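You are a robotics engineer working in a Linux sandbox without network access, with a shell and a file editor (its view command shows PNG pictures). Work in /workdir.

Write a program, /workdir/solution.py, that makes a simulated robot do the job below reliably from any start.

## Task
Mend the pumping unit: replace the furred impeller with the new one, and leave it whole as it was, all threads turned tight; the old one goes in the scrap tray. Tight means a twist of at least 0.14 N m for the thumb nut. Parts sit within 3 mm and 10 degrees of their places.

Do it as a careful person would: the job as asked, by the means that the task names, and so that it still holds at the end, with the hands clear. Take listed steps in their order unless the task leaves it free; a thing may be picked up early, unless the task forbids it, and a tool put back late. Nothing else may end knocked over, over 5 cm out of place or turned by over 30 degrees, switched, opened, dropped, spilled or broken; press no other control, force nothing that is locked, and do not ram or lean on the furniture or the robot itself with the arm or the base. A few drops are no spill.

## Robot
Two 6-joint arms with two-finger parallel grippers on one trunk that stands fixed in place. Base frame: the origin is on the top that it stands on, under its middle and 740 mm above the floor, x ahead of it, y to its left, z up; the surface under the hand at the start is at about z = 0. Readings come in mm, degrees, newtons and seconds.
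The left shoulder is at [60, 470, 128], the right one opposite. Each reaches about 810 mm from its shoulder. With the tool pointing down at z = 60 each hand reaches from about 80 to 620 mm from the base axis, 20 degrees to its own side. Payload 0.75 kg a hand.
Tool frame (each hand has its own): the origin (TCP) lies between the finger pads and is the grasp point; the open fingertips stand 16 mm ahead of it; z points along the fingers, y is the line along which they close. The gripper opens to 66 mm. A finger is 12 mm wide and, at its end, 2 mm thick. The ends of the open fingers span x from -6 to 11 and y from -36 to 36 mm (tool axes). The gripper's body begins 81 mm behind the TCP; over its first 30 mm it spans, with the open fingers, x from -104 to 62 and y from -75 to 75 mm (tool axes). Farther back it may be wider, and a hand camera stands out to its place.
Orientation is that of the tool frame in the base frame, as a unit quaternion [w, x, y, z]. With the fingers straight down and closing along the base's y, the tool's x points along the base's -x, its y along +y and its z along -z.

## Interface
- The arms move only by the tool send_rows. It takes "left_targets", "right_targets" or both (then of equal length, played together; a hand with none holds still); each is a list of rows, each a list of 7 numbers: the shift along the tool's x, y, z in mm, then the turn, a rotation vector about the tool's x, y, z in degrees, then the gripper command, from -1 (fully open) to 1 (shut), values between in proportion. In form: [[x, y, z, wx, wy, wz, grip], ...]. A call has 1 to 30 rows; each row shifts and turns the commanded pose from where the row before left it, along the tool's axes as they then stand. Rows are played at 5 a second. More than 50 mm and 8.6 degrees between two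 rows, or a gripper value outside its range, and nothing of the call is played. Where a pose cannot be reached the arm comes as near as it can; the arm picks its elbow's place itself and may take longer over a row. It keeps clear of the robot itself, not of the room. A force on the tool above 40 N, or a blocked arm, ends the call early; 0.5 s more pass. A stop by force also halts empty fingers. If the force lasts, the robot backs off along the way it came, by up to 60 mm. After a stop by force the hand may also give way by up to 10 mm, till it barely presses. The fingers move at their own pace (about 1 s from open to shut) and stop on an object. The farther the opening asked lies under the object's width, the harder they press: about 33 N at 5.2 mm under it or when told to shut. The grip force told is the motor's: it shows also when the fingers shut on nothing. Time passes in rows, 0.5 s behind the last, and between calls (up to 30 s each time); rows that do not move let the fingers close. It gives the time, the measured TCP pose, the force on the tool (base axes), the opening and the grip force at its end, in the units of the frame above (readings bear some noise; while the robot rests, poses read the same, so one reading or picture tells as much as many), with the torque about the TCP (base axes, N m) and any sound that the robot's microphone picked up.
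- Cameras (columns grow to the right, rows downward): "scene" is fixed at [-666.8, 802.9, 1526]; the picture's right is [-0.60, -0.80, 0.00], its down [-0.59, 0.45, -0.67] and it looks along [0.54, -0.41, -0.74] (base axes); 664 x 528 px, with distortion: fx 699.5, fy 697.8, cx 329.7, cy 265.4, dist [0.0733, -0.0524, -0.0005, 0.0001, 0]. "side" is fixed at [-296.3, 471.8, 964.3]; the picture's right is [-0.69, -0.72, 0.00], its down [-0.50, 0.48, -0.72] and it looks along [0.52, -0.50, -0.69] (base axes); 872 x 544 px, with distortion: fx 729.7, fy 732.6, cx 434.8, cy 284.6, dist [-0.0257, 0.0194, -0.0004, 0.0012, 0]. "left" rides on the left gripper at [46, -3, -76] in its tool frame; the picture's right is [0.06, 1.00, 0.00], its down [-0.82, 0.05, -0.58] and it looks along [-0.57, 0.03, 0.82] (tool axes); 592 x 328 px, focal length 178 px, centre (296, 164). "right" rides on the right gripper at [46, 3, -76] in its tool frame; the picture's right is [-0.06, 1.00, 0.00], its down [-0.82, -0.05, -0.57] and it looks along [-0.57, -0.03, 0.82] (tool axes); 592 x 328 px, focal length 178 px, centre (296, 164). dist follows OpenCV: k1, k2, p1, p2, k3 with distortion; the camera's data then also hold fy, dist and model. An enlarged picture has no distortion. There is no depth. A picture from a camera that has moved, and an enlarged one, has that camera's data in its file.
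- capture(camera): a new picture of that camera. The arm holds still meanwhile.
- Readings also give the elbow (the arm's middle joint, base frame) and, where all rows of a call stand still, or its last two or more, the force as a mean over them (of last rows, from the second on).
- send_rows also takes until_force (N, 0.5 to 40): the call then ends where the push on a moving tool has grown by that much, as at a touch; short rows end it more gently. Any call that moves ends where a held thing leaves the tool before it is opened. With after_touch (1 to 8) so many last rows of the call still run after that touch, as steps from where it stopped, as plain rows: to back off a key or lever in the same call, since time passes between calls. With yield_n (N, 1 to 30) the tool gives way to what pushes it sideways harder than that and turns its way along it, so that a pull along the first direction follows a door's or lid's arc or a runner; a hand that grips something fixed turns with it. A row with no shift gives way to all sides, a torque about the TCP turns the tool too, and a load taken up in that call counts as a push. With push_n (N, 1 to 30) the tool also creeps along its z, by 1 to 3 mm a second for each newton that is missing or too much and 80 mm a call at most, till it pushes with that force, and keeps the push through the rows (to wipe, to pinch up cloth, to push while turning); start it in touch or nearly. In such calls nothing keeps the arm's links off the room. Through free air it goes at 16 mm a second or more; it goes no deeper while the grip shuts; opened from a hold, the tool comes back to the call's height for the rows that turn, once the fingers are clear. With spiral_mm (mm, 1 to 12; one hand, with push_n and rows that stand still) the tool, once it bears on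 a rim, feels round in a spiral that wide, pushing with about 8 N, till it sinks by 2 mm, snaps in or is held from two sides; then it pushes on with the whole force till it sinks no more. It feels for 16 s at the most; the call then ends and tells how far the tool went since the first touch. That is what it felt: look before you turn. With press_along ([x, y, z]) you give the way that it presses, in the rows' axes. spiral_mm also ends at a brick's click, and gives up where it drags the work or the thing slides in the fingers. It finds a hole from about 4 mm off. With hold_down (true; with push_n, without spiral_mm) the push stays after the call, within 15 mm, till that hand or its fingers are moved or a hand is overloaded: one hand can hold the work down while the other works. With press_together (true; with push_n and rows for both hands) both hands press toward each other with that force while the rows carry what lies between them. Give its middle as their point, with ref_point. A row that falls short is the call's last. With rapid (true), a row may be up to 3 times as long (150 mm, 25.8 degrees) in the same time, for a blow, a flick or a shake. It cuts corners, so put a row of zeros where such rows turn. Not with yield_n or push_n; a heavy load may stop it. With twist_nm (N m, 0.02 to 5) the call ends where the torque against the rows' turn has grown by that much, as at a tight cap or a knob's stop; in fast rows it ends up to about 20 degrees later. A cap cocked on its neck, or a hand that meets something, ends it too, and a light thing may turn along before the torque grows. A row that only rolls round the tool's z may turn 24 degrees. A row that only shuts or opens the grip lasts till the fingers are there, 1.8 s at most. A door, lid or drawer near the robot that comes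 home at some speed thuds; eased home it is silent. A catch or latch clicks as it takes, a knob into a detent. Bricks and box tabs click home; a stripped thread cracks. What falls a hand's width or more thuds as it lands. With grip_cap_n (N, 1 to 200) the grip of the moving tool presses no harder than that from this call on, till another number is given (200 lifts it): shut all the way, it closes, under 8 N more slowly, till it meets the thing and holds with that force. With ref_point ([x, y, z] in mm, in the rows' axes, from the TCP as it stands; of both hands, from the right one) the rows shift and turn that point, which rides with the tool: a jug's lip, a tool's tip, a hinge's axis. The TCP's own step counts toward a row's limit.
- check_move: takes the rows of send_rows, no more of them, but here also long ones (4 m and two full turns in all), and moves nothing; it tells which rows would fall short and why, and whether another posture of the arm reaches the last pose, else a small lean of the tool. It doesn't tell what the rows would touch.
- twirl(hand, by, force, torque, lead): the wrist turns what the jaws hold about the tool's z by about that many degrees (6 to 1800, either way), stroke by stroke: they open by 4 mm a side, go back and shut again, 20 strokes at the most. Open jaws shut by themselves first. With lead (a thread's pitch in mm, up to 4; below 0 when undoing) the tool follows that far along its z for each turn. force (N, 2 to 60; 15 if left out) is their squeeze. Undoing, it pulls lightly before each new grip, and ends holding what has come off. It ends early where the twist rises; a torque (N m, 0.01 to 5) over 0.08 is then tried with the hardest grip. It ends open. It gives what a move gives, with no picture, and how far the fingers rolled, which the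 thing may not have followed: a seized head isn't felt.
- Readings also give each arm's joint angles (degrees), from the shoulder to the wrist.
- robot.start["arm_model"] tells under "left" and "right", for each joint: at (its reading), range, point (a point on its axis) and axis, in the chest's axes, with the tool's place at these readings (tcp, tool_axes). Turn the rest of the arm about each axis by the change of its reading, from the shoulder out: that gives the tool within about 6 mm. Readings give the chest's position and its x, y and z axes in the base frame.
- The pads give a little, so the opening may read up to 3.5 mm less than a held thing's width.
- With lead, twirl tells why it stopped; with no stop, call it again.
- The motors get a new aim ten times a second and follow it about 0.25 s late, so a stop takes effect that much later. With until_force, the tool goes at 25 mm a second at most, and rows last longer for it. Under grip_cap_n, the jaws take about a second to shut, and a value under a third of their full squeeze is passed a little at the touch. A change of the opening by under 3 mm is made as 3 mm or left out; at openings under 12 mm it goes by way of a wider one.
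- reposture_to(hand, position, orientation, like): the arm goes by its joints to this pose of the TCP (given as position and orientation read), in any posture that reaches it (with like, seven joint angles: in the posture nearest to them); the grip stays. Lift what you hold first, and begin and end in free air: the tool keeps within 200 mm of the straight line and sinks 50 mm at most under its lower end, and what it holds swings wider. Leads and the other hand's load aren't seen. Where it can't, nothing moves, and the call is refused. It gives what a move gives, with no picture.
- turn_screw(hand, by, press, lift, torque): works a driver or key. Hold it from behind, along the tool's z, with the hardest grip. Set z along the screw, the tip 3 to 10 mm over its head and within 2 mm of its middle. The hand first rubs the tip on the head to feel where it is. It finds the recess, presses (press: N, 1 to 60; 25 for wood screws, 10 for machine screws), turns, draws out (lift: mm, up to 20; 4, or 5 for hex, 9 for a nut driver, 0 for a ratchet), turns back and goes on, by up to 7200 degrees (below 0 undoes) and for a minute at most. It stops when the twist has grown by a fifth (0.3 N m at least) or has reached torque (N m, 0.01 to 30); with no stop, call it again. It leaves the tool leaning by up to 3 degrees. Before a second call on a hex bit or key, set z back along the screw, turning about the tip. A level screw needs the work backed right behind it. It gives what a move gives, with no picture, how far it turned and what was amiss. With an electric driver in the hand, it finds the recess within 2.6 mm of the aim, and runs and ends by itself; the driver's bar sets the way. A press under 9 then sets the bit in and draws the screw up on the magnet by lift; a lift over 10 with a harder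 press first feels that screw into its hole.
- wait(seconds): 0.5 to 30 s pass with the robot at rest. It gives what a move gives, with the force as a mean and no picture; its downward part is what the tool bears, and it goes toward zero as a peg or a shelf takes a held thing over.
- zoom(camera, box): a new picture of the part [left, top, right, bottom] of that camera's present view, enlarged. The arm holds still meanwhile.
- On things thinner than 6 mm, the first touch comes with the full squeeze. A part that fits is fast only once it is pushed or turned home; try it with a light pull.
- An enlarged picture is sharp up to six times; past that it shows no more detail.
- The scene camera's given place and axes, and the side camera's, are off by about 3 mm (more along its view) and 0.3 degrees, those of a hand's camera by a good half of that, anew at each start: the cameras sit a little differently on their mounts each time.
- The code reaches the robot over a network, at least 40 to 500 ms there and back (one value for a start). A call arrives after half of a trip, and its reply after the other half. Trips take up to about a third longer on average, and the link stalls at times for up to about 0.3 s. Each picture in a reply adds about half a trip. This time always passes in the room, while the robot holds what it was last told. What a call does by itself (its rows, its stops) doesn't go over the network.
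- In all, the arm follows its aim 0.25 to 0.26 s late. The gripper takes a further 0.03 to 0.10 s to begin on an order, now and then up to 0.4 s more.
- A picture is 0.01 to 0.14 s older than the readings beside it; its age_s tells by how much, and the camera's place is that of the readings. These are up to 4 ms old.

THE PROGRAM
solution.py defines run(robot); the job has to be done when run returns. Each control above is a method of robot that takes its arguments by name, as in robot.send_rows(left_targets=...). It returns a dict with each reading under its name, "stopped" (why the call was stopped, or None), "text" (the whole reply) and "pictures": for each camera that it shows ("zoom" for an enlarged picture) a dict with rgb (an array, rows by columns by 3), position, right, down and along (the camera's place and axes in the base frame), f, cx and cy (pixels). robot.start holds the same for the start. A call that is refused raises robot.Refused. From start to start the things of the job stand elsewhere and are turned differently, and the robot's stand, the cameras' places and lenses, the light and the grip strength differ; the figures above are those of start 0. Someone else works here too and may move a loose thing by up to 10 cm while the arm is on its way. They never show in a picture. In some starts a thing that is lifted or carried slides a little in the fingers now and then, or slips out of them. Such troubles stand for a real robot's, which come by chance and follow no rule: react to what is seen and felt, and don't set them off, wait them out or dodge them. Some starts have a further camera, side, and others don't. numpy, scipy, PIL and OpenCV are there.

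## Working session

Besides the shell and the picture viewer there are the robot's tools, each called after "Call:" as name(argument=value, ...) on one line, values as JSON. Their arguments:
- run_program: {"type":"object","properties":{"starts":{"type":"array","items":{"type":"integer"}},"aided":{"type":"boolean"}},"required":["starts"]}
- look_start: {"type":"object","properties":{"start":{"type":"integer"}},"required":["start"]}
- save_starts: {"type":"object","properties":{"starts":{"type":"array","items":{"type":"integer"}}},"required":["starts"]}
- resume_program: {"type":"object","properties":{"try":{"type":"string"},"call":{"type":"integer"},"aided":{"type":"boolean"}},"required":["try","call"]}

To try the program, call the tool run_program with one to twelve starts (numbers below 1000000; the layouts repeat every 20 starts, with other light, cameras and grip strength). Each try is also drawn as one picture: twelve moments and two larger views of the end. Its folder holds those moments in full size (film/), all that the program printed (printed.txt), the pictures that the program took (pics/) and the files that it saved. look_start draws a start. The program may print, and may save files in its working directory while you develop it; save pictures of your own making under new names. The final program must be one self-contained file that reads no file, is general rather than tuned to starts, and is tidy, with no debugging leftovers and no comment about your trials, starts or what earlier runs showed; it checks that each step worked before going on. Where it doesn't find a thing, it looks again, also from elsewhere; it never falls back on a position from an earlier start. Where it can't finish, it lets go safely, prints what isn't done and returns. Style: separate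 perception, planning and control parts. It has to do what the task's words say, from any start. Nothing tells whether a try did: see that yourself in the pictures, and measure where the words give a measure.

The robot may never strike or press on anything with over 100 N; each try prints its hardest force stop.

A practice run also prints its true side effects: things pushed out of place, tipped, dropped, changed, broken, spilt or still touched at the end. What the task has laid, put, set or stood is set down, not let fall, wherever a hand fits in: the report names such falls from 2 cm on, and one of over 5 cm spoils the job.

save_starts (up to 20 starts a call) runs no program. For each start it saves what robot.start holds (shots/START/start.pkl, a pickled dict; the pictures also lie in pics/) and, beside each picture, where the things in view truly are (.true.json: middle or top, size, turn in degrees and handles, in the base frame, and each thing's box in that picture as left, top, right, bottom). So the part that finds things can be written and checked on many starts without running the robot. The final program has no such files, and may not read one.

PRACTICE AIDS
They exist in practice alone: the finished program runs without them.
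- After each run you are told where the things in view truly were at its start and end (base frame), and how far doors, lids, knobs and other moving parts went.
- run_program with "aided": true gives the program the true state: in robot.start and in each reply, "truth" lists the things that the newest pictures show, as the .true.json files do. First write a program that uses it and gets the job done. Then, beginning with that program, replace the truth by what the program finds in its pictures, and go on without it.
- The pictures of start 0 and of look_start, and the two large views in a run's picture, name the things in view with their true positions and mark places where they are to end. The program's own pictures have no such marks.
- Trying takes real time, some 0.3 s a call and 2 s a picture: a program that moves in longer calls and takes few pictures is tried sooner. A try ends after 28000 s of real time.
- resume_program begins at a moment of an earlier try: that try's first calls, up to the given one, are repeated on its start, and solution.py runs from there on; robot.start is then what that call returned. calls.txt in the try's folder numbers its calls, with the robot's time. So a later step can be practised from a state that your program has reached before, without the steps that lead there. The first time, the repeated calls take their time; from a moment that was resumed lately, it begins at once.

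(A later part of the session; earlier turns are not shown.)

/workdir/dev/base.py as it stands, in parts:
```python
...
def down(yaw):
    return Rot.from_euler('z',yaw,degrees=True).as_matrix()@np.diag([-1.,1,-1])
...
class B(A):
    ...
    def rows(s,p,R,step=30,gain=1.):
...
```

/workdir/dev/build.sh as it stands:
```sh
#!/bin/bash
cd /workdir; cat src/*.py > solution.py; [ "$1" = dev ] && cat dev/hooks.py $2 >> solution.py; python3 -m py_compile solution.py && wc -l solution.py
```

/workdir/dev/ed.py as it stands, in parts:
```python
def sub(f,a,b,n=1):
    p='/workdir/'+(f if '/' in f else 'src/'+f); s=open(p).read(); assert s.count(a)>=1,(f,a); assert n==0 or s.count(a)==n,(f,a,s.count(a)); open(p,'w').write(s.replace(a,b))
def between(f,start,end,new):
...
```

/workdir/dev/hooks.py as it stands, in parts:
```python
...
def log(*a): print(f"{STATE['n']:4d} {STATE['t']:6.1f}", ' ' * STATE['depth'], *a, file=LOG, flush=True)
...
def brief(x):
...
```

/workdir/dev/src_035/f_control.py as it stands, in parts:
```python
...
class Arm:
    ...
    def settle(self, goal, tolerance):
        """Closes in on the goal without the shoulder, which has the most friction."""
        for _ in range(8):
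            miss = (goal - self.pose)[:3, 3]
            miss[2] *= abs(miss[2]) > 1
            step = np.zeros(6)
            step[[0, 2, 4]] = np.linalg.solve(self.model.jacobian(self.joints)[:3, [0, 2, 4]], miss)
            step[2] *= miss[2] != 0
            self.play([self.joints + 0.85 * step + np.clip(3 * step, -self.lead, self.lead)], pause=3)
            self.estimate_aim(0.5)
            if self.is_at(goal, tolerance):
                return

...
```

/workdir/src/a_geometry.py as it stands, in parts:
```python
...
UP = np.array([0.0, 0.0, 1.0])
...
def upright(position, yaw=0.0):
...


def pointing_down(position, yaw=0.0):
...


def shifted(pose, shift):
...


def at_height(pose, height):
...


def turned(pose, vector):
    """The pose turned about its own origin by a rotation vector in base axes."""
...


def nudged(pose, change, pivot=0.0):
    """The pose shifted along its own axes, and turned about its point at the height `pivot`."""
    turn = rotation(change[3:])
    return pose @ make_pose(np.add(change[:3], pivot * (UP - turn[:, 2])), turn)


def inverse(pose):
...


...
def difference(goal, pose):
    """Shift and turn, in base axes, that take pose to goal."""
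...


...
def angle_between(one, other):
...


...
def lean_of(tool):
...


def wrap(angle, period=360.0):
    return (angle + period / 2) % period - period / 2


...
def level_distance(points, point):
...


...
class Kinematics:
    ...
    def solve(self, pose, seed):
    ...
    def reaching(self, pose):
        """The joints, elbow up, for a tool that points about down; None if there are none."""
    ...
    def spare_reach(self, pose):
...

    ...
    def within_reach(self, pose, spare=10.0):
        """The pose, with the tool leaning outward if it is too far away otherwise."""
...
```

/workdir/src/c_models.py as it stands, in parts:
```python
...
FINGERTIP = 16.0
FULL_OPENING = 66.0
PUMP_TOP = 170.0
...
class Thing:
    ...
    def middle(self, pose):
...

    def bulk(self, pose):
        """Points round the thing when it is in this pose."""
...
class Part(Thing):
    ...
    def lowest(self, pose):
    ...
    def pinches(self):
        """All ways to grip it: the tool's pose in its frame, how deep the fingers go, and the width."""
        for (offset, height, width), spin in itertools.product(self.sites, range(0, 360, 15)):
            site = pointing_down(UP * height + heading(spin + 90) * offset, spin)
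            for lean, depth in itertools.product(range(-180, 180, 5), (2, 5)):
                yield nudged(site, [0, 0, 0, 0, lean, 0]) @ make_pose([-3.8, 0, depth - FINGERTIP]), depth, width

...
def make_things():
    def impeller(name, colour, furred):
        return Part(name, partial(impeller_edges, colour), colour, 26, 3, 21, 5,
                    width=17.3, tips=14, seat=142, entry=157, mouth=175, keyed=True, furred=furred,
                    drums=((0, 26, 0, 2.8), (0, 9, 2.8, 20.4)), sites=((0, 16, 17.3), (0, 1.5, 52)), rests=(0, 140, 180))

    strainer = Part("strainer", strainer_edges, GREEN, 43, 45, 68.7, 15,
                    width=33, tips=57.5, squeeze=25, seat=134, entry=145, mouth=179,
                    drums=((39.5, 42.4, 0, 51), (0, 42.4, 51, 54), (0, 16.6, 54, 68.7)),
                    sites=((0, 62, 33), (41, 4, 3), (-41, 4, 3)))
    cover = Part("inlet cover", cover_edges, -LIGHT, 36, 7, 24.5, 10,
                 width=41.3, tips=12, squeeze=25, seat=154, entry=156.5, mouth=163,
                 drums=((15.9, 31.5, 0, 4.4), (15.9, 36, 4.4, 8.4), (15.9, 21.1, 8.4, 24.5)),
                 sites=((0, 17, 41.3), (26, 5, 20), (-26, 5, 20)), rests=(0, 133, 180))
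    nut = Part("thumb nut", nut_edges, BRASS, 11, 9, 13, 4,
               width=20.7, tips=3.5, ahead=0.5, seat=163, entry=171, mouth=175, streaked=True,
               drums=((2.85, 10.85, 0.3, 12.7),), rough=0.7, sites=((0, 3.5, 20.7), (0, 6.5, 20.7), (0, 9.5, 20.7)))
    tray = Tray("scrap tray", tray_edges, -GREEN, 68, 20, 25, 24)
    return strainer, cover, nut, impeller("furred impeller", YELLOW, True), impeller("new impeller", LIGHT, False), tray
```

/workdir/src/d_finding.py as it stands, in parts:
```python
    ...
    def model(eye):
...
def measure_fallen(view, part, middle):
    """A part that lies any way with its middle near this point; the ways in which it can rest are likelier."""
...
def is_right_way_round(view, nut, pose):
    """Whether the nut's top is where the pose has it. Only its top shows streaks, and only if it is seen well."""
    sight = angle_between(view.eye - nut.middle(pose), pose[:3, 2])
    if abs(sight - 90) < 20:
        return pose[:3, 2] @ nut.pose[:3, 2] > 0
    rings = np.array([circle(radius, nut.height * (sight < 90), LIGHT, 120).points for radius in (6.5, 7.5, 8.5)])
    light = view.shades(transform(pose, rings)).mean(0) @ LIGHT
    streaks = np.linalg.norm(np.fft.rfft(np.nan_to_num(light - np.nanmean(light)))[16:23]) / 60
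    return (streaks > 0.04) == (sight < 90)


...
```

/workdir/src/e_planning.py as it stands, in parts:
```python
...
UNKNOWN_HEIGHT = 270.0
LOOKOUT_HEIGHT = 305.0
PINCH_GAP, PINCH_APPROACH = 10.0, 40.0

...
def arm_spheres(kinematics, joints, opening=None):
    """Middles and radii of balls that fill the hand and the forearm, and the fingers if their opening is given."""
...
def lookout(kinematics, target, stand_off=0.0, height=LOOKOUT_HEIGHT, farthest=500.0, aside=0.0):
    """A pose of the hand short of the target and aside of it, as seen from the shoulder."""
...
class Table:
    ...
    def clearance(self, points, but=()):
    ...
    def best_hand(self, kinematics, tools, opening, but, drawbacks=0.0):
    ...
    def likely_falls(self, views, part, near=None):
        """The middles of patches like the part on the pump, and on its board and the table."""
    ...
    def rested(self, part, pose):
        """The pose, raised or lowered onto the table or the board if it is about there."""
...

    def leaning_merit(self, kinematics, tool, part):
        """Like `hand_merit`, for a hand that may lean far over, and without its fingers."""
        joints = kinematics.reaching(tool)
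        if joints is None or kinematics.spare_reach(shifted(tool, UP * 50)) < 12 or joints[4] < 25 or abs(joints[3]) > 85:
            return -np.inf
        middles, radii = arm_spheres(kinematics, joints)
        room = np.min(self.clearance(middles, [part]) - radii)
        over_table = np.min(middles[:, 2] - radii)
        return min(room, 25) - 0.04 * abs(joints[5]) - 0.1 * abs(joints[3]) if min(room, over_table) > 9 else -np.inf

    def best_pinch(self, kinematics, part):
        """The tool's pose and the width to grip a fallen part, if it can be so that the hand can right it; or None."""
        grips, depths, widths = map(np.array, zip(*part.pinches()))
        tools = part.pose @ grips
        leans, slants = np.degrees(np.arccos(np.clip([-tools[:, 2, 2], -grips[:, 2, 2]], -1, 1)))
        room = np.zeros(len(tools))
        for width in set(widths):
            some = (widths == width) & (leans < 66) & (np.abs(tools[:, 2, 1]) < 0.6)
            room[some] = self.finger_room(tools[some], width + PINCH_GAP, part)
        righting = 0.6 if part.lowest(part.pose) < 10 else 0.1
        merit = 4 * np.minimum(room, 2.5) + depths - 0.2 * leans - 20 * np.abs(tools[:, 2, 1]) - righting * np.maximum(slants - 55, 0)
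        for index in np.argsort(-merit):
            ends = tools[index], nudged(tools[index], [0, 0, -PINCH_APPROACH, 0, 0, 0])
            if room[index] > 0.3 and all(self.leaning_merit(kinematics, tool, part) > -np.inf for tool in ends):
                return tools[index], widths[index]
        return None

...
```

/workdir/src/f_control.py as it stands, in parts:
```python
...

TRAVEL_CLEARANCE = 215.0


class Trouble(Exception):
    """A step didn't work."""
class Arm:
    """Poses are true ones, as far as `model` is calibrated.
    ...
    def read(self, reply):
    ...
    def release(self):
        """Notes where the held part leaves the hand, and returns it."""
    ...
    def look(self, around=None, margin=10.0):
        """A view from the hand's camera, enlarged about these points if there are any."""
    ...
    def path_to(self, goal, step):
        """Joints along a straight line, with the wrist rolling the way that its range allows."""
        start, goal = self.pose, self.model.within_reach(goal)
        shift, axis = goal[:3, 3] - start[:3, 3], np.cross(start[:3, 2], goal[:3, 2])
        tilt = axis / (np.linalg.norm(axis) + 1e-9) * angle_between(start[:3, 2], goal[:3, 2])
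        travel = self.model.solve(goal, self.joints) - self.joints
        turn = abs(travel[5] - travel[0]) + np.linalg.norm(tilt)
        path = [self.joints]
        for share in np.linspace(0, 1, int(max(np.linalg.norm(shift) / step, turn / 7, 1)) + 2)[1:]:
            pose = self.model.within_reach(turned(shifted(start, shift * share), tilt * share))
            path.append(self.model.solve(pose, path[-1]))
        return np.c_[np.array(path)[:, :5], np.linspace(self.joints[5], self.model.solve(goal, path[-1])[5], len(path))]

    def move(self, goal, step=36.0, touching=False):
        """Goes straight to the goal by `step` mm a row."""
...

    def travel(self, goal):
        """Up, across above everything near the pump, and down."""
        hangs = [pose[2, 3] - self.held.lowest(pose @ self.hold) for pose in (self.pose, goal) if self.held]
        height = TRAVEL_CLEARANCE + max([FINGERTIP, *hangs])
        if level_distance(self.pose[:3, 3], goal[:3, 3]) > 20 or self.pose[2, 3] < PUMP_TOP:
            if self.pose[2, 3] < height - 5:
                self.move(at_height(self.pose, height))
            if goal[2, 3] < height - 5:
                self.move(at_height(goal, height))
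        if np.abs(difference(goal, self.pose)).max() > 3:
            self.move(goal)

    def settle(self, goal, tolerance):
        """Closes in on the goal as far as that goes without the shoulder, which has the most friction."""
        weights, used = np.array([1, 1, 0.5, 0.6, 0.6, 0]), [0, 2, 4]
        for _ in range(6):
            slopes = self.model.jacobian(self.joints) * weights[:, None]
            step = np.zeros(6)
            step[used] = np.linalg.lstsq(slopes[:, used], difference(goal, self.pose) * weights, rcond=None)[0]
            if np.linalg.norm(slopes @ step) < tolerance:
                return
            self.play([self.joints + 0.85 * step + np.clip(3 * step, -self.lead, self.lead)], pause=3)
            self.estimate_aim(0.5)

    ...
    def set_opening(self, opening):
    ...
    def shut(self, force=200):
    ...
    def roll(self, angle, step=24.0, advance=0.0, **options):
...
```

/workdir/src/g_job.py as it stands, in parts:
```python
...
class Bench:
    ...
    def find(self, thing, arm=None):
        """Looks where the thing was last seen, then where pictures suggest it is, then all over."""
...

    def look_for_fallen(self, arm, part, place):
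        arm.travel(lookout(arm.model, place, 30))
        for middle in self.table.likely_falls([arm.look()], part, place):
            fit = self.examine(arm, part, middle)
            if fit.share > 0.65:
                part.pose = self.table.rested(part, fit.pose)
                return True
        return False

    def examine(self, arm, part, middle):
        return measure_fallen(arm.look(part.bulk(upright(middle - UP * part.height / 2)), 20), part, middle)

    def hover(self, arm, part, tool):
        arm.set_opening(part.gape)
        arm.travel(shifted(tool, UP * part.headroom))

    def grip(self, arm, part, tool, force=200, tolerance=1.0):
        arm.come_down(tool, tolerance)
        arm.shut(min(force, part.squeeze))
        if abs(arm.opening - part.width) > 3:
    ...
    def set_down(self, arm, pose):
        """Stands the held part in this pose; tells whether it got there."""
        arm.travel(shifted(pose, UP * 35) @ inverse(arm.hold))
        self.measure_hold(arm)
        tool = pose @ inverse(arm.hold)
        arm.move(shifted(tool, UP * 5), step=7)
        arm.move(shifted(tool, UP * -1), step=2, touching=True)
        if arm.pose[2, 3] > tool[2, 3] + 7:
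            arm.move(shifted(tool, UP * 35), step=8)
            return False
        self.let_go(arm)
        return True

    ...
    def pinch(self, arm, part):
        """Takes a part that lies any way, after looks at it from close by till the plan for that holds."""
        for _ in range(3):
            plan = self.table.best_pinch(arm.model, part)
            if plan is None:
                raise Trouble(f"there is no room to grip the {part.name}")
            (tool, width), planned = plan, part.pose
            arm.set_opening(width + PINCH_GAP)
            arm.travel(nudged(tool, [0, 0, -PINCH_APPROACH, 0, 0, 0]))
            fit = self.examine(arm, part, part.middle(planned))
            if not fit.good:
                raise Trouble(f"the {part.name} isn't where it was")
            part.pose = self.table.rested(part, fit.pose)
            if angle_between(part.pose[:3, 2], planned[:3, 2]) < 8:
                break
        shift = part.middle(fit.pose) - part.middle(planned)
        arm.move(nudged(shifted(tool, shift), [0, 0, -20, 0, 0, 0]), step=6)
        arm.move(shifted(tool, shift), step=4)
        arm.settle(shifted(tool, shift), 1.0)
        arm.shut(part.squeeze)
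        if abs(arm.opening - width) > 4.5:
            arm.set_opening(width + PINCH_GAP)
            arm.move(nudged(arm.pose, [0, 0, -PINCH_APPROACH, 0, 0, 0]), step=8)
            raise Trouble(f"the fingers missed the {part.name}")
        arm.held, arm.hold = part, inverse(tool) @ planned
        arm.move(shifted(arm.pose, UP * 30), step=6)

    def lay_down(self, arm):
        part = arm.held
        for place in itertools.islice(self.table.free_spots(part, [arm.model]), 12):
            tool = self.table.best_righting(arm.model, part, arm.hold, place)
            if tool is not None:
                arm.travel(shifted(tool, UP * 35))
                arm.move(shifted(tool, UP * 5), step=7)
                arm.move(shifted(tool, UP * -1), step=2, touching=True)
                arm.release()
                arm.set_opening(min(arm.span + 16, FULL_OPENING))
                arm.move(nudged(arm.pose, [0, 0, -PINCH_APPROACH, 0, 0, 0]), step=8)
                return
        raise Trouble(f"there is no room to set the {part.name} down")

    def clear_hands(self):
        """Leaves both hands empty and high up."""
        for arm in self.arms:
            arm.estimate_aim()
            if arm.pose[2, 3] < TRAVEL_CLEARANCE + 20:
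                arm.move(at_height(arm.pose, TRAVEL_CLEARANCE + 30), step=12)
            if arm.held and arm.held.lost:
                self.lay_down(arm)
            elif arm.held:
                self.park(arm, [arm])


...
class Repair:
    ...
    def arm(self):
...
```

```bash
cd /workdir; cat > dev/e41.py <<'EOF'
import sys; sys.path.insert(0,'dev')
from ed import *
sub('a_geometry.py','''def nudged(pose,''','''def leaned_toward(pose, goal, share):
    """The pose with its origin and its z axis this share of the way to the goal's."""
    axis = np.cross(pose[:3, 2], goal[:3, 2])
    tilt = axis / (np.linalg.norm(axis) + 1e-9) * angle_between(pose[:3, 2], goal[:3, 2])
    return turned(shifted(pose, (goal[:3, 3] - pose[:3, 3]) * share), tilt * share)


def nudged(pose,''')
sub('a_geometry.py','''def wrap(angle''','''def straightened(tool):
    return tool if lean_of(tool) < 10 else leaned_toward(tool, pointing_down(tool[:3, 3]), 1.0)


def backed_off(tool, distance):
    return shifted(tool, -distance * tool[:3, 2])


def wrap(angle''')
between('f_control.py','        shift, axis = goal[:3, 3] - start','        return np.c_[np.array(path)','''        travel = self.model.solve(goal, self.joints) - self.joints
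        turn = abs(travel[5] - travel[0]) + angle_between(start[:3, 2], goal[:3, 2])
        path = [self.joints]
        for share in np.linspace(0, 1, int(max(np.linalg.norm((goal - start)[:3, 3]) / step, turn / 7, 1)) + 2)[1:]:
            path.append(self.model.solve(self.model.within_reach(leaned_toward(start, goal, share)), path[-1]))
''')
between('f_control.py','    def travel(self','        if np.abs(difference(goal, self.pose)).max() > 3','''    def travel(self, goal):
        """Up, across above everything near the pump without leaning, and down."""
        start, end = straightened(self.pose), straightened(goal)
        hangs = [pose[2, 3] - self.held.lowest(pose @ self.hold) for pose in (start, end) if self.held]
        height = TRAVEL_CLEARANCE + max([FINGERTIP, *hangs])
        if level_distance(start[:3, 3], end[:3, 3]) > 20 or start[2, 3] < PUMP_TOP:
            for pose in (start, end):
                if pose[2, 3] < height - 5:
                    self.move(at_height(pose, height))
''')
sub('f_control.py','''TRAVEL_CLEARANCE = 215.0


''','''
''')
sub('e_planning.py','LOOKOUT_HEIGHT = 305.0\n','TRAVEL_CLEARANCE, LOOKOUT_HEIGHT = 215.0, 305.0\n')
between('e_planning.py','    def leaning_merit','    def best_pinch','''    def close_look(self, kinematics, part, pose):
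        """A pose of the open hand just over a fallen part, or None."""
        ways = np.array(list(itertools.product((50, 90, 130), range(0, 360, 30))))
        tools = [pointing_down(part.middle(pose) + UP * (1.5 * part.radius + rise), yaw) for rise, yaw in ways]
        return self.best_hand(kinematics, tools, FULL_OPENING, [part], 0.3 * ways[:, 0])

    def leaning_merit(self, kinematics, tool, part):
        """Like `hand_merit`, for a hand that may lean far over, without its fingers but with its way up."""
        clear = backed_off(tool, PINCH_APPROACH)
        high = at_height(straightened(clear), max(clear[2, 3], TRAVEL_CLEARANCE + FINGERTIP))
        merits = []
        for pose in [tool] + [kinematics.within_reach(leaned_toward(clear, high, share)) for share in (0, 0.3, 0.6)]:
            joints = kinematics.reaching(pose)
            if joints is None or kinematics.spare_reach(pose) < 9 or joints[4] < 25 or abs(joints[3]) > 85:
                return -np.inf
            middles, radii = arm_spheres(kinematics, joints)
            room = np.min(self.clearance(middles, [part]) - radii)
            if min(room, np.min(middles[:, 2] - radii)) < 9:
                return -np.inf
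            merits.append(min(room, 25) - 0.04 * abs(joints[5]) - 0.1 * abs(joints[3]))
        return min(merits)

''')
sub('e_planning.py','''            ends = tools[index], nudged(tools[index], [0, 0, -PINCH_APPROACH, 0, 0, 0])
            if room[index] > 0.3 and all(self.leaning_merit(kinematics, tool, part) > -np.inf for tool in ends):
''','''            if room[index] > 0.3 and self.leaning_merit(kinematics, tools[index], part) > -np.inf:
''')
sub('c_models.py','itertools.product(range(-180, 180, 5), (2, 5))','itertools.product(range(-180, 180, 5), (2, 6))')
sub('c_models.py','drums=((2.85, 10.85, 0.3, 12.7),)','drums=((2.85, 11, 0.2, 12.8),)')
sub('d_finding.py','''    streaks = np.linalg.norm(np.fft.rfft(np.nan_to_num(light - np.nanmean(light)))[16:23]) / 60
''','''    streaks = np.linalg.norm(np.fft.rfft(np.nan_to_num(light - np.roll(light, 3)))[16:23]) / 120
''')
between('g_job.py','    def look_for_fallen','    def hover(','''    def look_for_fallen(self, arm, part, place):
        """Looks the likely patches over from high up, and the best of them again from close by."""
        arm.set_opening(FULL_OPENING)
        arm.travel(lookout(arm.model, place, 30))
        fits = [self.examine(arm, part, middle) for middle in self.table.likely_falls([arm.look()], part, place)]
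        for fit in sorted(fits, key=lambda fit: -fit.share)[:2]:
            tool = self.table.close_look(arm.model, part, fit.pose) if fit.good else None
            if tool is not None:
                arm.travel(tool)
                fit = self.examine(arm, part, part.middle(fit.pose))
            if fit.share > 0.72:
                part.pose = self.table.rested(part, fit.pose)
                return True
        return False

    def examine(self, arm, part, middle):
        return measure_fallen(arm.look(part.bulk(upright(middle - UP * part.height / 2)), 20), part, middle)

''')
sub('g_job.py','arm.travel(nudged(tool, [0, 0, -PINCH_APPROACH, 0, 0, 0]))','arm.travel(backed_off(tool, PINCH_APPROACH))')
between('g_job.py','        shift = part.middle(fit.pose) - part.middle(planned)','    def lay_down','''        arm.hold = inverse(tool) @ planned
        tool = shifted(tool, part.middle(fit.pose) - part.middle(planned))
        arm.move(backed_off(tool, 20), step=6)
        arm.move(tool, step=4)
        arm.settle(tool, 1.0)
        arm.move(backed_off(tool, -2), step=2, touching=True)
        arm.shut(part.squeeze)
        if abs(arm.opening - width) > 4.5:
            arm.set_opening(width + PINCH_GAP)
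            arm.move(backed_off(arm.pose, PINCH_APPROACH), step=8)
            raise Trouble(f"the fingers missed the {part.name}")
        arm.held = part
        arm.move(shifted(arm.pose, UP * 30), step=6)

''')
sub('g_job.py','''                arm.move(shifted(tool, UP * -1), step=2, touching=True)
                arm.release()
''','''                arm.move(shifted(tool, UP * -2), step=2, touching=True)
                arm.release()
''')
sub('g_job.py','arm.move(nudged(arm.pose, [0, 0, -PINCH_APPROACH, 0, 0, 0]), step=8)','arm.move(backed_off(arm.pose, PINCH_APPROACH), step=8)')
sub('g_job.py','for _ in range(6):\n            self.find(part)','for _ in range(8):\n            self.find(part)')
sub('g_job.py','arm.move(at_height(arm.pose, TRAVEL_CLEARANCE + 30), step=12)','arm.move(at_height(straightened(arm.pose), TRAVEL_CLEARANCE + 30), step=12)')
EOF
python3 dev/e41.py; sed -n 1,12p src/f_control.py; dev/build.sh dev dev/x3.py; grep -n "slipped\|left the" runs/03[6-9]*/log.txt | cut -c1-220 | head -20
```

```text
# ----------------------------------------------------------------------------
# Control: one arm with its gripper and camera
# ----------------------------------------------------------------------------


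class Trouble(Exception):
    """A step didn't work."""


class Arm:
2142 solution.py
runs/038_start41/log.txt:444: 343  676.0    !! heard: thud | stopped in row 7 (left hand): the held thing left the tool; the commanded pose is now the measured one
runs/038_start41/log.txt:445: 344  677.1    move raised Trouble('the inlet cover slipped out of the fingers')
runs/038_start41/log.txt:446: 344  677.1    enter raised Trouble('the inlet cover slipped out of the fingers')
runs/038_start41/log.txt:447: 344  677.1   refit raised Trouble('the inlet cover slipped out of the fingers')
runs/038_start45/log.txt:345: 261  576.2    !! heard: thud | stopped in row 5 (left hand): the held thing left the tool; the commanded pose is now the measured one
runs/038_start45/log.txt:346: 262  577.5    move raised Trouble('the thumb nut slipped out of the fingers')
runs/038_start45/log.txt:347: 262  577.5    enter raised Trouble('the thumb nut slipped out of the fingers')
runs/038_start45/log.txt:348: 262  577.5   refit raised Trouble('the thumb nut slipped out of the fingers')
runs/039_start62/log.txt:187: 130  318.3     !! stopped in row 7 (left hand): the held thing left the tool; the commanded pose is now the measured one
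runs/039_start62/log.txt:188: 131  319.8     move raised Trouble('the thumb nut slipped out of the fingers')
runs/039_start62/log.txt:189: 131  319.8     set_down raised Trouble('the thumb nut slipped out of the fingers')
runs/039_start62/log.txt:190: 131  319.8    park raised Trouble('the thumb nut slipped out of the fingers')
runs/039_start62/log.txt:191: 131  319.8   remove raised Trouble('the thumb nut slipped out of the fingers')
runs/039_start71/log.txt:185: 127  273.1     !! stopped in row 4 (left hand): the held thing left the tool; the commanded pose is now the measured one
runs/039_start71/log.txt:186: 128  274.3     move raised Trouble('the thumb nut slipped out of the fingers')
runs/039_start71/log.txt:187: 128  274.3     set_down raised Trouble('the thumb nut slipped out of the fingers')
runs/039_start71/log.txt:188: 128  274.3    park raised Trouble('the thumb nut slipped out of the fingers')
runs/039_start71/log.txt:189: 128  274.3   remove raised Trouble('the thumb nut slipped out of the fingers')
```

```bash
cd /workdir; cat > dev/x4.py <<'EOF'
# practice only: opens the fingers now and then while a part is carried, to exercise the recovery
DROP = dict(left=3, rate=0.008, rng=None, only=None)
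_send = Arm.send
def send(self, rows, **options):
    free = sys._getframe(2).f_code.co_name == 'move' and not sys._getframe(2).f_locals['touching']
    if free and self.held and not self.held.lost and DROP['left'] and len(rows) > 5 and (DROP['only'] is None or self.held.name in DROP['only']):
        k = int(DROP['rng'].exponential(1 / DROP['rate']))
        if k < len(rows) - 4:
            DROP['left'] -= 1
            if k: _send(self, rows[:k])
            wide = 1 - 2 * min(66, self.span + 8) / 66; z = [0.0] * 6
            self.robot.send_rows(**{f"{self.side}_targets": [[*map(float, np.array(rows[k]) / 2), wide], [*z, wide], [*z, wide], [*z, wide]]})
            self.read(self.robot.send_rows(**{f"{self.side}_targets": [[*z, 1.0]] * 6}))
            log('DROPPED', self.held.name, brief(self.held_pose), 'opening', self.opening)
            self.aim = self.joints
            _send(self, [np.zeros(6)])
            raise Trouble('dev: it did not fall')
    return _send(self, rows, **options)
Arm.send = send
_run0 = _run
def _run(robot):
    DROP['rng'] = np.random.default_rng(int(robot.start['pictures']['scene']['rgb'].astype(int).sum()) + 1)
    _run0(robot)
EOF
dev/build.sh dev dev/x4.py
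```

```text
2159 solution.py
```

Call:
run_program(starts=[17,19,23,24,27,29], aided=true)

```text
start 17: the program ran to its end; ended at 840 s after 452 calls; force stops 1, the hardest at 40 N; side effects: none; picture: runs/041_start17/film.png
truly, at the start (base frame, mm): new impeller middle [236.0, -114.0, 11.0], turned -34.0 degrees; inlet cover middle [300.0, 50.0, 166.0], turned -90.0 degrees; strainer middle [300.0, 50.0, 168.0], turned -90.0 degrees; scrap top [392.0, -151.0, 4.0], turned -111.0 degrees; leaflet middle [493.0, 420.0, 133.0], turned -105.0 degrees; scrap tray middle [392.0, -151.0, 13.0], turned -111.0 degrees
truly, at the end (base frame, mm): new impeller middle [300.0, 50.0, 153.0], turned -93.0 degrees; thumb nut middle [300.0, 50.0, 170.0], turned -36.0 degrees; inlet cover middle [300.0, 50.0, 166.0], turned -90.0 degrees; strainer middle [300.0, 50.0, 168.0], turned -93.0 degrees; furred impeller middle [390.0, -154.0, 15.0], turned 177.0 degrees; scrap top [392.0, -151.0, 4.0], turned -111.0 degrees; leaflet middle [493.0, 420.0, 133.0], turned -105.0 degrees
Trouble: the strainer slipped out of the fingers.
The pump is mended.
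calls 452 sim 839.9 real 790 cpu 40

start 19: the program ran to its end; ended at 804 s after 390 calls; force stops 1, the hardest at 40 N; side effects: none; picture: runs/041_start19/film.png
truly, at the start (base frame, mm): new impeller middle [267.0, -39.0, 11.0], turned 128.0 degrees; inlet cover middle [200.0, 100.0, 166.0], turned -90.0 degrees; strainer middle [200.0, 100.0, 168.0], turned -90.0 degrees; scrap top [301.0, -166.0, 4.0], turned -88.0 degrees; scrap tray middle [301.0, -166.0, 13.0], turned -88.0 degrees
truly, at the end (base frame, mm): new impeller middle [200.0, 100.0, 153.0], turned 175.0 degrees; inlet cover middle [200.0, 100.0, 166.0], turned -90.0 degrees; strainer middle [200.0, 100.0, 168.0], turned -90.0 degrees; furred impeller middle [298.0, -166.0, 15.0], turned -75.0 degrees; scrap top [301.0, -166.0, 4.0], turned -88.0 degrees; leaflet middle [502.0, 441.0, 133.0], turned -71.0 degrees
The pump is mended.
calls 390 sim 803.5 real 739 cpu 36

start 23: the program ran to its end; ended at 942 s after 436 calls; force stops 0; side effects: none; picture: runs/041_start23/film.png
truly, at the start (base frame, mm): new impeller middle [136.0, -87.0, 11.0], turned 81.0 degrees; inlet cover middle [200.0, 100.0, 166.0], turned -90.0 degrees; strainer middle [200.0, 100.0, 168.0], turned -90.0 degrees; scrap top [318.0, -160.0, 4.0], turned -65.0 degrees; leaflet middle [446.0, 476.0, 133.0], turned -101.0 degrees; scrap tray middle [318.0, -160.0, 13.0], turned -65.0 degrees
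truly, at the end (base frame, mm): new impeller middle [200.0, 100.0, 153.0], turned 88.0 degrees; inlet cover middle [200.0, 100.0, 166.0], turned -85.0 degrees; strainer middle [200.0, 100.0, 168.0], turned -89.0 degrees; furred impeller middle [315.0, -158.0, 15.0], turned 180.0 degrees; scrap top [318.0, -160.0, 4.0], turned -65.0 degrees; leaflet middle [446.0, 476.0, 133.0], turned -101.0 degrees
Trouble: dev: it did not fall.
Trouble: the furred impeller slipped out of the fingers.
Trouble: the hand can't get into the scrap tray.
The pump is mended.
calls 436 sim 941.7 real 892 cpu 71

start 24: the program ran to its end; ended at 863 s after 438 calls; force stops 0; side effects: none; picture: runs/041_start24/film.png
truly, at the start (base frame, mm): new impeller middle [258.0, -75.0, 11.0], turned -55.0 degrees; inlet cover middle [200.0, 100.0, 166.0], turned -90.0 degrees; strainer middle [200.0, 100.0, 168.0], turned -90.0 degrees; scrap top [281.0, -236.0, 4.0], turned -83.0 degrees; leaflet middle [404.0, 398.0, 133.0], turned -88.0 degrees; scrap tray middle [281.0, -236.0, 13.0], turned -83.0 degrees
truly, at the end (base frame, mm): new impeller middle [200.0, 100.0, 153.0], turned -90.0 degrees; inlet cover middle [200.0, 100.0, 166.0], turned -88.0 degrees; strainer middle [200.0, 100.0, 168.0], turned -90.0 degrees; furred impeller middle [275.0, -238.0, 15.0], turned -1.0 degrees; scrap top [281.0, -236.0, 4.0], turned -83.0 degrees; leaflet middle [404.0, 398.0, 133.0], turned -88.0 degrees; scrap tray middle [281.0, -236.0, 13.0], turned -83.0 degrees
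The pump is mended.
calls 438 sim 862.8 real 811 cpu 40

start 27: the program ran to its end; ended at 2280 s after 907 calls; force stops 1, the hardest at 45 N; side effects: none; picture: runs/041_start27/film.png
truly, at the start (base frame, mm): new impeller middle [155.0, 48.0, 11.0], turned 123.0 degrees; inlet cover middle [300.0, 50.0, 166.0], turned -90.0 degrees; strainer middle [300.0, 50.0, 168.0], turned -90.0 degrees; scrap top [375.0, -221.0, 4.0], turned -110.0 degrees; leaflet middle [487.0, 462.0, 133.0], turned -84.0 degrees; scrap tray middle [375.0, -221.0, 13.0], turned -110.0 degrees
truly, at the end (base frame, mm): thumb nut middle [300.0, 50.0, 170.0], turned 34.0 degrees; inlet cover middle [300.0, 50.0, 166.0], turned -90.0 degrees; strainer middle [176.0, 220.0, 43.0], turned 66.0 degrees; furred impeller middle [375.0, -219.0, 15.0], turned -89.0 degrees; scrap top [375.0, -221.0, 4.0], turned -110.0 degrees; leaflet middle [487.0, 462.0, 133.0], turned -84.0 degrees; scrap tray middle [375.0, -221.0, 13.0], turned -110.0 degrees
Trouble: the furred impeller slipped out of the fingers.
Trouble: the furred impeller slipped out of the fingers.
Trouble: the strainer slipped out of the fingers.
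Trouble: the strainer slipped out of the fingers.
Trouble: the strainer isn't where it was.
Trouble: the arm met something on its way.
Trouble: the strainer is nowhere to be seen.
Not done: put on the strainer.
calls 907 sim 2280.4 real 2168 cpu 515

start 29: the program ran to its end; ended at 1547 s after 627 calls; force stops 1, the hardest at 40 N; side effects: none; picture: runs/041_start29/film.png
truly, at the start (base frame, mm): new impeller middle [187.0, -16.0, 11.0], turned -19.0 degrees; inlet cover middle [300.0, 100.0, 166.0], turned -90.0 degrees; strainer middle [300.0, 100.0, 168.0], turned -90.0 degrees; scrap top [322.0, -190.0, 4.0], turned -61.0 degrees; leaflet middle [489.0, 455.0, 133.0], turned -95.0 degrees; scrap tray middle [322.0, -190.0, 13.0], turned -61.0 degrees
truly, at the end (base frame, mm): new impeller middle [300.0, 100.0, 153.0], turned 90.0 degrees; thumb nut middle [300.0, 100.0, 170.0], turned -174.0 degrees; inlet cover middle [300.0, 100.0, 166.0], turned -93.0 degrees; strainer middle [300.0, 100.0, 168.0], turned -93.0 degrees; furred impeller middle [322.0, -188.0, 15.0], turned -179.0 degrees; scrap top [322.0, -190.0, 4.0], turned -61.0 degrees; leaflet middle [489.0, 455.0, 133.0], turned -95.0 degrees; scrap tray middle [322.0, -190.0, 13.0], turned -61.0 degrees
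Trouble: the thumb nut slipped out of the fingers.
Trouble: the thumb nut slipped out of the fingers.
Trouble: the thumb nut slipped out of the fingers.
The pump is mended.
calls 627 sim 1546.9 real 1452 cpu 262
```

```bash
cd /workdir; grep -h "DROPPED" runs/041_start*/log.txt | cut -c1-150; grep -n "DROPPED\|raised\|measure_fallen\|best_pinch\|best_right\|!! ." runs/041_start27/log.txt | sed 's/  */ /g' | cut -c1-170 | grep -v "  *\(set_down\|park\|remove\|refit\|enter\|scrap\) raised" | head -120
```

```text
 429  806.1    DROPPED strainer <289.7 70.1 183.5 y2.6 t0.3> opening 0.0
 154  332.1    DROPPED furred impeller <199.4 93.6 167.3 y-0.3 t0.2> opening 16.8
 160  343.9     DROPPED furred impeller <74.7 96.3 50.1 y-0.1 t0.2> opening 0.0
 190  380.0     DROPPED furred impeller <363.6 -330.5 275.7 y-96.8 t1.2> opening 0.0
 219  437.4    DROPPED furred impeller <375.0 -214.4 23.7 y-0.0 t0.1> opening 0.0
 466  944.7    DROPPED strainer <294.0 64.0 212.3 y-1.5 t2.0> opening 0.0
 165  354.7     DROPPED thumb nut <316.0 364.0 127.6 y-165.0 t0.7> opening 0.0
60: 39 86.3 !! heard: pop
93: 62 127.6 !! heard: pop
250: 189 377.7 !! heard: thud
251: 190 380.0 DROPPED furred impeller <363.6 -330.5 275.7 y-96.8 t1.2> opening 0.0
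252: 191 380.9 move raised Trouble('the furred impeller slipped out of the fingers')
253: 191 380.9 look_for raised Trouble('the furred impeller slipped out of the fingers')
254: 191 380.9 find raised Trouble('the furred impeller slipped out of the fingers')
265: 195 384.6 * measure_fallen furred impeller [ 372. -376. 3.] -> <372.4 -374.6 1.1 y0.5 t0.6> 0.84/118 TRUE [374.0, -381.0] z0.0 y179.0 t0
269: 198 395.8 * measure_fallen furred impeller [ 372.3 -374.5 11.6] -> <373.7 -373.9 3.2 y0.0 t0.2> 0.81/110 TRUE [374.0, -381.0] z0.0 y179.0 t0
296: 219 437.4 DROPPED furred impeller <375.0 -214.4 23.7 y-0.0 t0.1> opening 0.0
297: 220 438.3 move raised Trouble('the furred impeller slipped out of the fingers')
310: 225 446.4 * measure_fallen furred impeller [ 376. -212. 3.] -> <374.5 -214.6 6.4 y0.8 t0.2> 0.91/127 TRUE [376.0, -220.0] z4.0 y180.0 t0
314: 228 457.3 * measure_fallen furred impeller [ 374.5 -214.6 16.9] -> <375.4 -214.7 8.0 y-0.0 t0.2> 0.91/123 TRUE [376.0, -220.0] z4.0 y180.0 t0
316: 228 457.3 best_pinch None
317: 228 457.3 best_pinch <378.6 -216.5 30.1 y-30.0 t179.8> w17.3 slant 0
319: 228 457.3 best_pinch <378.6 -216.5 30.1 y-30.0 t179.8> w17.3 slant 0
325: 233 478.9 * measure_fallen furred impeller [ 375.3 -214.7 10.6] -> <375.6 -214.6 7.8 y0.6 t0.7> 0.86/109 TRUE [376.0, -220.0] z4.0 y180.0 t0
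333: 239 496.9 best_righting <225.0 -111.2 30.0 y90.0 t180.0> part <225.0 -115.0 0.0 y120.0 t0.0>
348: 251 522.3 * measure_fallen furred impeller [ 220. -116. 3.] -> <219.7 -115.1 -0.0 y-0.5 t0.3> 0.84/119 TRUE [220.0, -119.0] z0.0 y-62.0 t0
350: 252 522.3 * measure_fallen furred impeller [340. -20. 20.7] -> <341.3 -29.0 7.4 y62.9 t90.9> 0.37/46 TRUE [220.0, -119.0] z0.0 y-62.0 t0
352: 253 522.3 * measure_fallen furred impeller [256. -20. 20.7] -> <259.8 -27.9 3.4 y-0.3 t34.3> 0.32/48 TRUE [220.0, -119.0] z0.0 y-62.0 t0
356: 256 545.2 * measure_fallen furred impeller [ 219.6 -115.1 10.5] -> <220.4 -115.1 1.5 y-0.1 t0.3> 0.89/120 TRUE [220.0, -119.0] z0.0 y-62.0 t0
518: 392 831.9 !! stopped in row 6 (left hand): the torque grew by the amount asked; the commanded pose is now the measured one
577: 445 912.2 !! heard: snap
607: 465 941.8 !! heard: thud
608: 466 944.7 DROPPED strainer <294.0 64.0 212.3 y-1.5 t2.0> opening 0.0
609: 467 945.5 move raised Trouble('the strainer slipped out of the fingers')
634: 479 956.5 * measure_fallen strainer [ 84. 330.5 45. ] -> <81.0 328.1 77.4 y58.2 t170.6> 0.90/123 TRUE [78.0, 321.0] z0.0 y-164.0 t180
638: 482 969.5 * measure_fallen strainer [ 86.5 327.5 43.6] -> <82.1 327.6 72.4 y-180.0 t178.6> 0.88/140 TRUE [78.0, 321.0] z0.0 y-164.0 t180
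640: 482 969.5 best_pinch <41.3 338.9 67.2 y-120.0 t121.4> w3 slant 120
642: 482 969.5 best_pinch <41.3 338.9 67.2 y-120.0 t121.4> w3 slant 120
648: 487 989.4 * measure_fallen strainer [ 81.6 326.9 34.8] -> <81.9 325.7 73.7 y-180.0 t179.1> 0.81/110 TRUE [78.0, 321.0] z0.0 y-164.0 t180
656: 493 1009.1 best_righting <236.8 246.2 44.7 y165.0 t115.0> part <222.2 207.7 34.7 y-150.2 t55.0>
677: 509 1042.0 * measure_fallen strainer [105. 330.5 45. ] -> <106.7 329.4 77.5 y-58.9 t172.2> 0.88/134 TRUE [105.0, 322.0] z0.0 y-178.0 t180
681: 512 1053.5 * measure_fallen strainer [111.3 328.7 43.4] -> <107.3 328.9 72.4 y-180.0 t179.5> 0.89/139 TRUE [105.0, 322.0] z0.0 y-178.0 t180
683: 512 1053.5 best_pinch <96.7 287.9 66.7 y-180.0 t120.5> w3 slant 120
685: 512 1053.5 best_pinch <96.7 287.9 66.7 y-180.0 t120.5> w3 slant 120
691: 517 1076.1 * measure_fallen strainer [106.9 328.8 34.5] -> <107.1 325.9 73.6 y180.0 t179.5> 0.75/97 TRUE [105.0, 322.0] z0.0 y-178.0 t180
699: 525 1098.0 best_righting <146.5 234.3 44.7 y30.0 t115.0> part <170.6 200.9 34.7 y30.0 t55.0>
714: 538 1132.5 * measure_fallen strainer [283.5 267.5 45. ] -> <281.5 269.9 73.4 y180.0 t179.6> 0.76/180 TRUE [281.0, 264.0] z0.0 y10.0 t180
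718: 541 1144.7 * measure_fallen strainer [281.3 270. 39.1] -> <281.7 268.5 71.7 y-179.9 t179.5> 0.90/165 TRUE [281.0, 264.0] z0.0 y10.0 t180
720: 541 1144.7 best_pinch <282.1 226.1 66.6 y-164.9 t120.5> w3 slant 120
722: 541 1144.7 best_pinch <282.1 226.1 66.6 y-164.9 t120.5> w3 slant 120
728: 546 1167.4 * measure_fallen strainer [281.4 268.4 34.5] -> <283.3 266.1 72.8 y-180.0 t179.7> 0.79/104 TRUE [281.0, 264.0] z0.0 y10.0 t180
734: 553 1186.7 !! stopped in row 6 (left hand): the held thing left the tool; the commanded pose is now the measured one
735: 554 1187.8 move raised Trouble('the strainer slipped out of the fingers')
736: 554 1187.8 pinch raised Trouble('the strainer slipped out of the fingers')
737: 554 1187.8 turn_up raised Trouble('the strainer slipped out of the fingers')
738: 554 1187.8 recover raised Trouble('the strainer slipped out of the fingers')
750: 559 1199.1 * measure_fallen strainer [294. 288.5 45. ] -> <293.7 287.9 73.7 y-60.2 t179.6> 0.89/187 TRUE [294.0, 282.0] z0.0 y-24.0 t180
754: 562 1210.5 * measure_fallen strainer [293.8 288.2 39.3] -> <294.9 286.3 71.6 y180.0 t179.8> 0.87/156 TRUE [294.0, 282.0] z0.0 y-24.0 t180
756: 562 1210.5 best_pinch <284.4 245.3 66.5 y180.0 t120.2> w3 slant 120
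758: 562 1210.5 best_pinch <284.4 245.3 66.5 y180.0 t120.2> w3 slant 120
764: 567 1234.3 * measure_fallen strainer [294.8 286.3 34.4] -> <296.8 283.7 72.5 y-180.0 t179.9> 0.77/103 TRUE [294.0, 282.0] z0.0 y-24.0 t180
772: 576 1257.5 best_righting <146.5 234.3 44.7 y30.0 t115.0> part <170.6 200.9 34.7 y30.0 t55.0>
787: 589 1293.1 * measure_fallen strainer [325.5 309.5 45. ] -> <309.5 307.8 73.9 y-180.0 t179.8> 0.77/189 TRUE [309.0, 302.0] z0.0 y-21.0 t180
791: 592 1304.8 * measure_fallen strainer [309.4 307.9 39.6] -> <309.4 305.9 71.6 y180.0 t179.7> 0.92/165 TRUE [309.0, 302.0] z0.0 y-21.0 t180
793: 592 1304.8 best_pinch <346.2 326.8 66.5 y105.0 t120.3> w3 slant 120
795: 592 1304.8 best_pinch <346.2 326.8 66.5 y105.0 t120.3> w3 slant 120
801: 597 1328.3 * measure_fallen strainer [309.3 306.1 34.4] -> <310.7 303.7 72.9 y-180.0 t179.4> 0.85/116 TRUE [309.0, 302.0] z0.0 y-21.0 t180
809: 604 1348.3 best_righting <236.8 246.2 44.7 y165.0 t115.0> part <222.2 207.7 34.7 y100.0 t55.0>
824: 617 1386.7 * measure_fallen strainer [ 94.5 236. 45. ] -> <92.2 236.0 74.6 y180.0 t179.2> 0.91/198 TRUE [90.0, 229.0] z0.0 y69.0 t180
828: 620 1398.8 * measure_fallen strainer [ 91.8 236.2 40.3] -> <91.8 235.2 72.3 y179.9 t179.7> 0.88/161 TRUE [90.0, 229.0] z0.0 y69.0 t180
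830: 620 1398.8 best_pinch <71.1 272.2 66.5 y-165.1 t120.3> w3 slant 120
832: 620 1398.8 best_pinch <71.1 272.2 66.5 y-165.1 t120.3> w3 slant 120
838: 625 1421.3 * measure_fallen strainer [ 91.6 235.2 34.4] -> <92.5 232.8 73.9 y-180.0 t179.8> 0.83/109 TRUE [90.0, 229.0] z0.0 y69.0 t180
846: 633 1443.1 best_righting <236.8 246.2 44.7 y165.0 t115.0> part <222.2 207.7 34.7 y173.7 t55.0>
861: 645 1472.2 * measure_fallen strainer [115.5 215. 45. ] -> <115.5 222.3 74.2 y180.0 t179.6> 0.87/186 TRUE [113.0, 214.0] z0.0 y64.0 t180
865: 648 1483.8 * measure_fallen strainer [115.2 222.4 39.9] -> <115.6 220.8 72.6 y-180.0 t178.6> 0.92/152 TRUE [113.0, 214.0] z0.0 y64.0 t180
867: 648 1483.8 best_pinch <94.8 257.6 67.1 y-165.0 t121.4> w3 slant 120
869: 648 1483.8 best_pinch <94.8 257.6 67.1 y-165.0 t121.4> w3 slant 120
875: 653 1505.2 * measure_fallen strainer [114.8 220.6 34.7] -> <115.5 218.8 73.4 y-180.0 t179.7> 0.77/103 TRUE [113.0, 214.0] z0.0 y64.0 t180
883: 659 1524.8 best_righting <236.8 246.2 44.7 y165.0 t115.0> part <222.2 207.7 34.7 y173.7 t55.0>
898: 671 1553.6 * measure_fallen strainer [ 94.5 236. 45. ] -> <96.2 235.4 74.3 y180.0 t179.4> 0.90/193 TRUE [94.0, 228.0] z0.0 y65.0 t180
902: 674 1565.8 * measure_fallen strainer [ 95.8 235.5 39.9] -> <95.9 234.7 72.3 y180.0 t179.4> 0.83/138 TRUE [94.0, 228.0] z0.0 y65.0 t180
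904: 674 1565.8 best_pinch <75.1 271.5 66.7 y-165.0 t120.6> w3 slant 120
906: 674 1565.8 best_pinch <75.1 271.5 66.7 y-165.0 t120.6> w3 slant 120
912: 679 1587.0 * measure_fallen strainer [ 95.6 234.6 34.5] -> <96.0 232.3 73.3 y180.0 t179.5> 0.76/102 TRUE [94.0, 228.0] z0.0 y65.0 t180
920: 686 1607.1 best_righting <236.8 246.2 44.7 y165.0 t115.0> part <222.2 207.7 34.7 y173.7 t55.0>
935: 698 1636.4 * measure_fallen strainer [115.5 215. 45. ] -> <116.8 221.1 74.0 y-180.0 t179.4> 0.93/196 TRUE [114.0, 213.0] z0.0 y62.0 t180
939: 701 1648.6 * measure_fallen strainer [116.4 221.2 39.6] -> <116.4 219.7 72.3 y-180.0 t179.2> 0.89/143 TRUE [114.0, 213.0] z0.0 y62.0 t180
941: 701 1648.6 best_pinch <86.7 250.0 66.8 y-150.0 t120.8> w3 slant 120
943: 701 1648.6 best_pinch <86.7 250.0 66.8 y-150.0 t120.8> w3 slant 120
949: 706 1669.9 * measure_fallen strainer [116. 219.6 34.6] -> <116.2 217.8 73.4 y-60.1 t179.7> 0.77/105 TRUE [114.0, 213.0] z0.0 y62.0 t180
957: 712 1689.0 best_righting <236.8 246.2 44.7 y165.0 t115.0> part <222.2 207.7 34.7 y-176.7 t55.0>
972: 724 1718.1 * measure_fallen strainer [136.5 204.5 45. ] -> <141.8 211.3 74.4 y-180.0 t179.5> 0.89/188 TRUE [140.0, 204.0] z0.0 y56.0 t180
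976: 727 1730.2 * measure_fallen strainer [141.5 211.1 40.1] -> <142.0 209.7 72.3 y-180.0 t178.2> 0.88/141 TRUE [140.0, 204.0] z0.0 y56.0 t180
978: 727 1730.2 best_pinch <112.3 239.9 67.1 y-150.0 t121.8> w3 slant 120
980: 727 1730.2 best_pinch <112.3 239.9 67.1 y-150.0 t121.8> w3 slant 120
986: 732 1751.0 * measure_fallen strainer [141.1 209.1 34.8] -> <141.6 245.9 16.4 y-59.7 t94.8> 0.52/91 TRUE [140.0, 204.0] z0.0 y56.0 t180
987: 732 1751.0 pinch raised Trouble("the strainer isn't where it was")
988: 732 1751.0 turn_up raised Trouble("the strainer isn't where it was")
989: 732 1751.0 recover raised Trouble("the strainer isn't where it was")
1001: 737 1768.0 * measure_fallen strainer [147. 204.5 45. ] -> <142.2 211.3 74.5 y-180.0 t179.9> 0.85/181 TRUE [140.0, 204.0] z0.0 y56.0 t180
1005: 740 1779.9 * measure_fallen strainer [142.2 211.2 40.2] -> <142.0 210.0 72.4 y-180.0 t179.8> 0.86/152 TRUE [140.0, 204.0] z0.0 y56.0 t180
1007: 740 1779.9 best_pinch <162.8 246.9 66.5 y-15.0 t120.2> w3 slant 120
1009: 740 1779.9 best_pinch <162.8 246.9 66.5 y-15.0 t120.2> w3 slant 120
1015: 745 1801.1 * measure_fallen strainer [142.1 210. 34.4] -> <141.6 208.6 73.0 y180.0 t179.5> 0.89/117 TRUE [140.0, 204.0] z0.0 y56.0 t180
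1023: 751 1819.7 best_righting <146.5 234.3 44.7 y30.0 t115.0> part <170.6 200.9 34.7 y-158.7 t55.0>
1027: 755 1832.4 !! stopped in row 6 (left hand): the force on the tool passed its limit at 45 N (the readings are from after the stop); the commanded pose is now the mea
1028: 756 1833.5 move raised Trouble('the arm met something on its way')
1029: 756 1833.5 lay_down raised Trouble('the arm met something on its way')
1030: 756 1833.5 turn_up raised Trouble('the arm met something on its way')
1031: 756 1833.5 recover raised Trouble('the arm met something on its way')
1036: 757 1837.8 best_righting <146.5 234.3 44.7 y30.0 t115.0> part <170.6 200.9 34.7 y-158.7 t55.0>
1051: 767 1861.2 * measure_fallen strainer [105. 120.5 45. ] -> <107.3 118.4 73.5 y-179.8 t179.7> 0.72/149 TRUE [105.0, 110.0] z0.0 y58.0 t180
1055: 770 1874.1 * measure_fallen strainer [107.2 118.6 39.1] -> <107.3 116.9 72.2 y-180.0 t178.7> 0.94/144 TRUE [105.0, 110.0] z0.0 y58.0 t180
1057: 770 1874.1 best_pinch <86.4 153.8 66.4 y-165.0 t121.0> w3 slant 120
1059: 770 1874.1 best_pinch <86.4 153.8 66.4 y-165.0 t121.0> w3 slant 120
1065: 775 1895.1 * measure_fallen strainer [106.8 116.3 34.7] -> <107.0 114.8 73.3 y-180.0 t179.8> 0.80/109 TRUE [105.0, 110.0] z0.0 y58.0 t180
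1073: 785 1919.8 best_righting <236.8 246.2 44.7 y165.0 t115.0> part <222.2 207.7 34.7 y173.7 t55.0>
1088: 797 1948.6 * measure_fallen strainer [126. 110. 45.] -> <120.0 108.0 73.1 y-180.0 t179.3> 0.74/150 TRUE [118.0, 100.0] z0.0 y50.0 t180
1092: 800 1960.2 * measure_fallen strainer [119.9 107.6 38.8] -> <119.2 106.1 72.6 y-179.9 t179.7> 0.88/159 TRUE [118.0, 100.0] z0.0 y50.0 t180
1094: 800 1960.2 best_pinch <97.6 142.5 66.6 y45.1 t120.2> w3 slant 120
1096: 800 1960.2 best_pinch <97.6 142.5 66.6 y45.1 t120.2> w3 slant 120
1102: 805 1984.0 * measure_fallen strainer [119.3 106.2 34.4] -> <117.2 103.2 72.6 y180.0 t179.1> 0.83/110 TRUE [118.0, 100.0] z0.0 y50.0 t180
1110: 812 2004.7 best_righting <146.5 234.3 44.7 y30.0 t115.0> part <170.6 200.9 34.7 y-120.2 t55.0>
1125: 824 2034.5 * measure_fallen strainer [126. 89. 45.] -> <117.8 77.7 16.4 y-0.0 t1.6> 0.85/90 TRUE [117.0, 70.0] z0.0 y50.0 t180
1129: 827 2046.6 * measure_fallen strainer [118.2 76.8 50.7] -> <118.3 76.6 72.7 y-180.0 t178.7> 0.93/146 TRUE [117.0, 70.0] z0.0 y50.0 t180
1131: 827 2046.6 best_pinch <118.6 118.9 66.4 y165.0 t121.0> w3 slant 120
```

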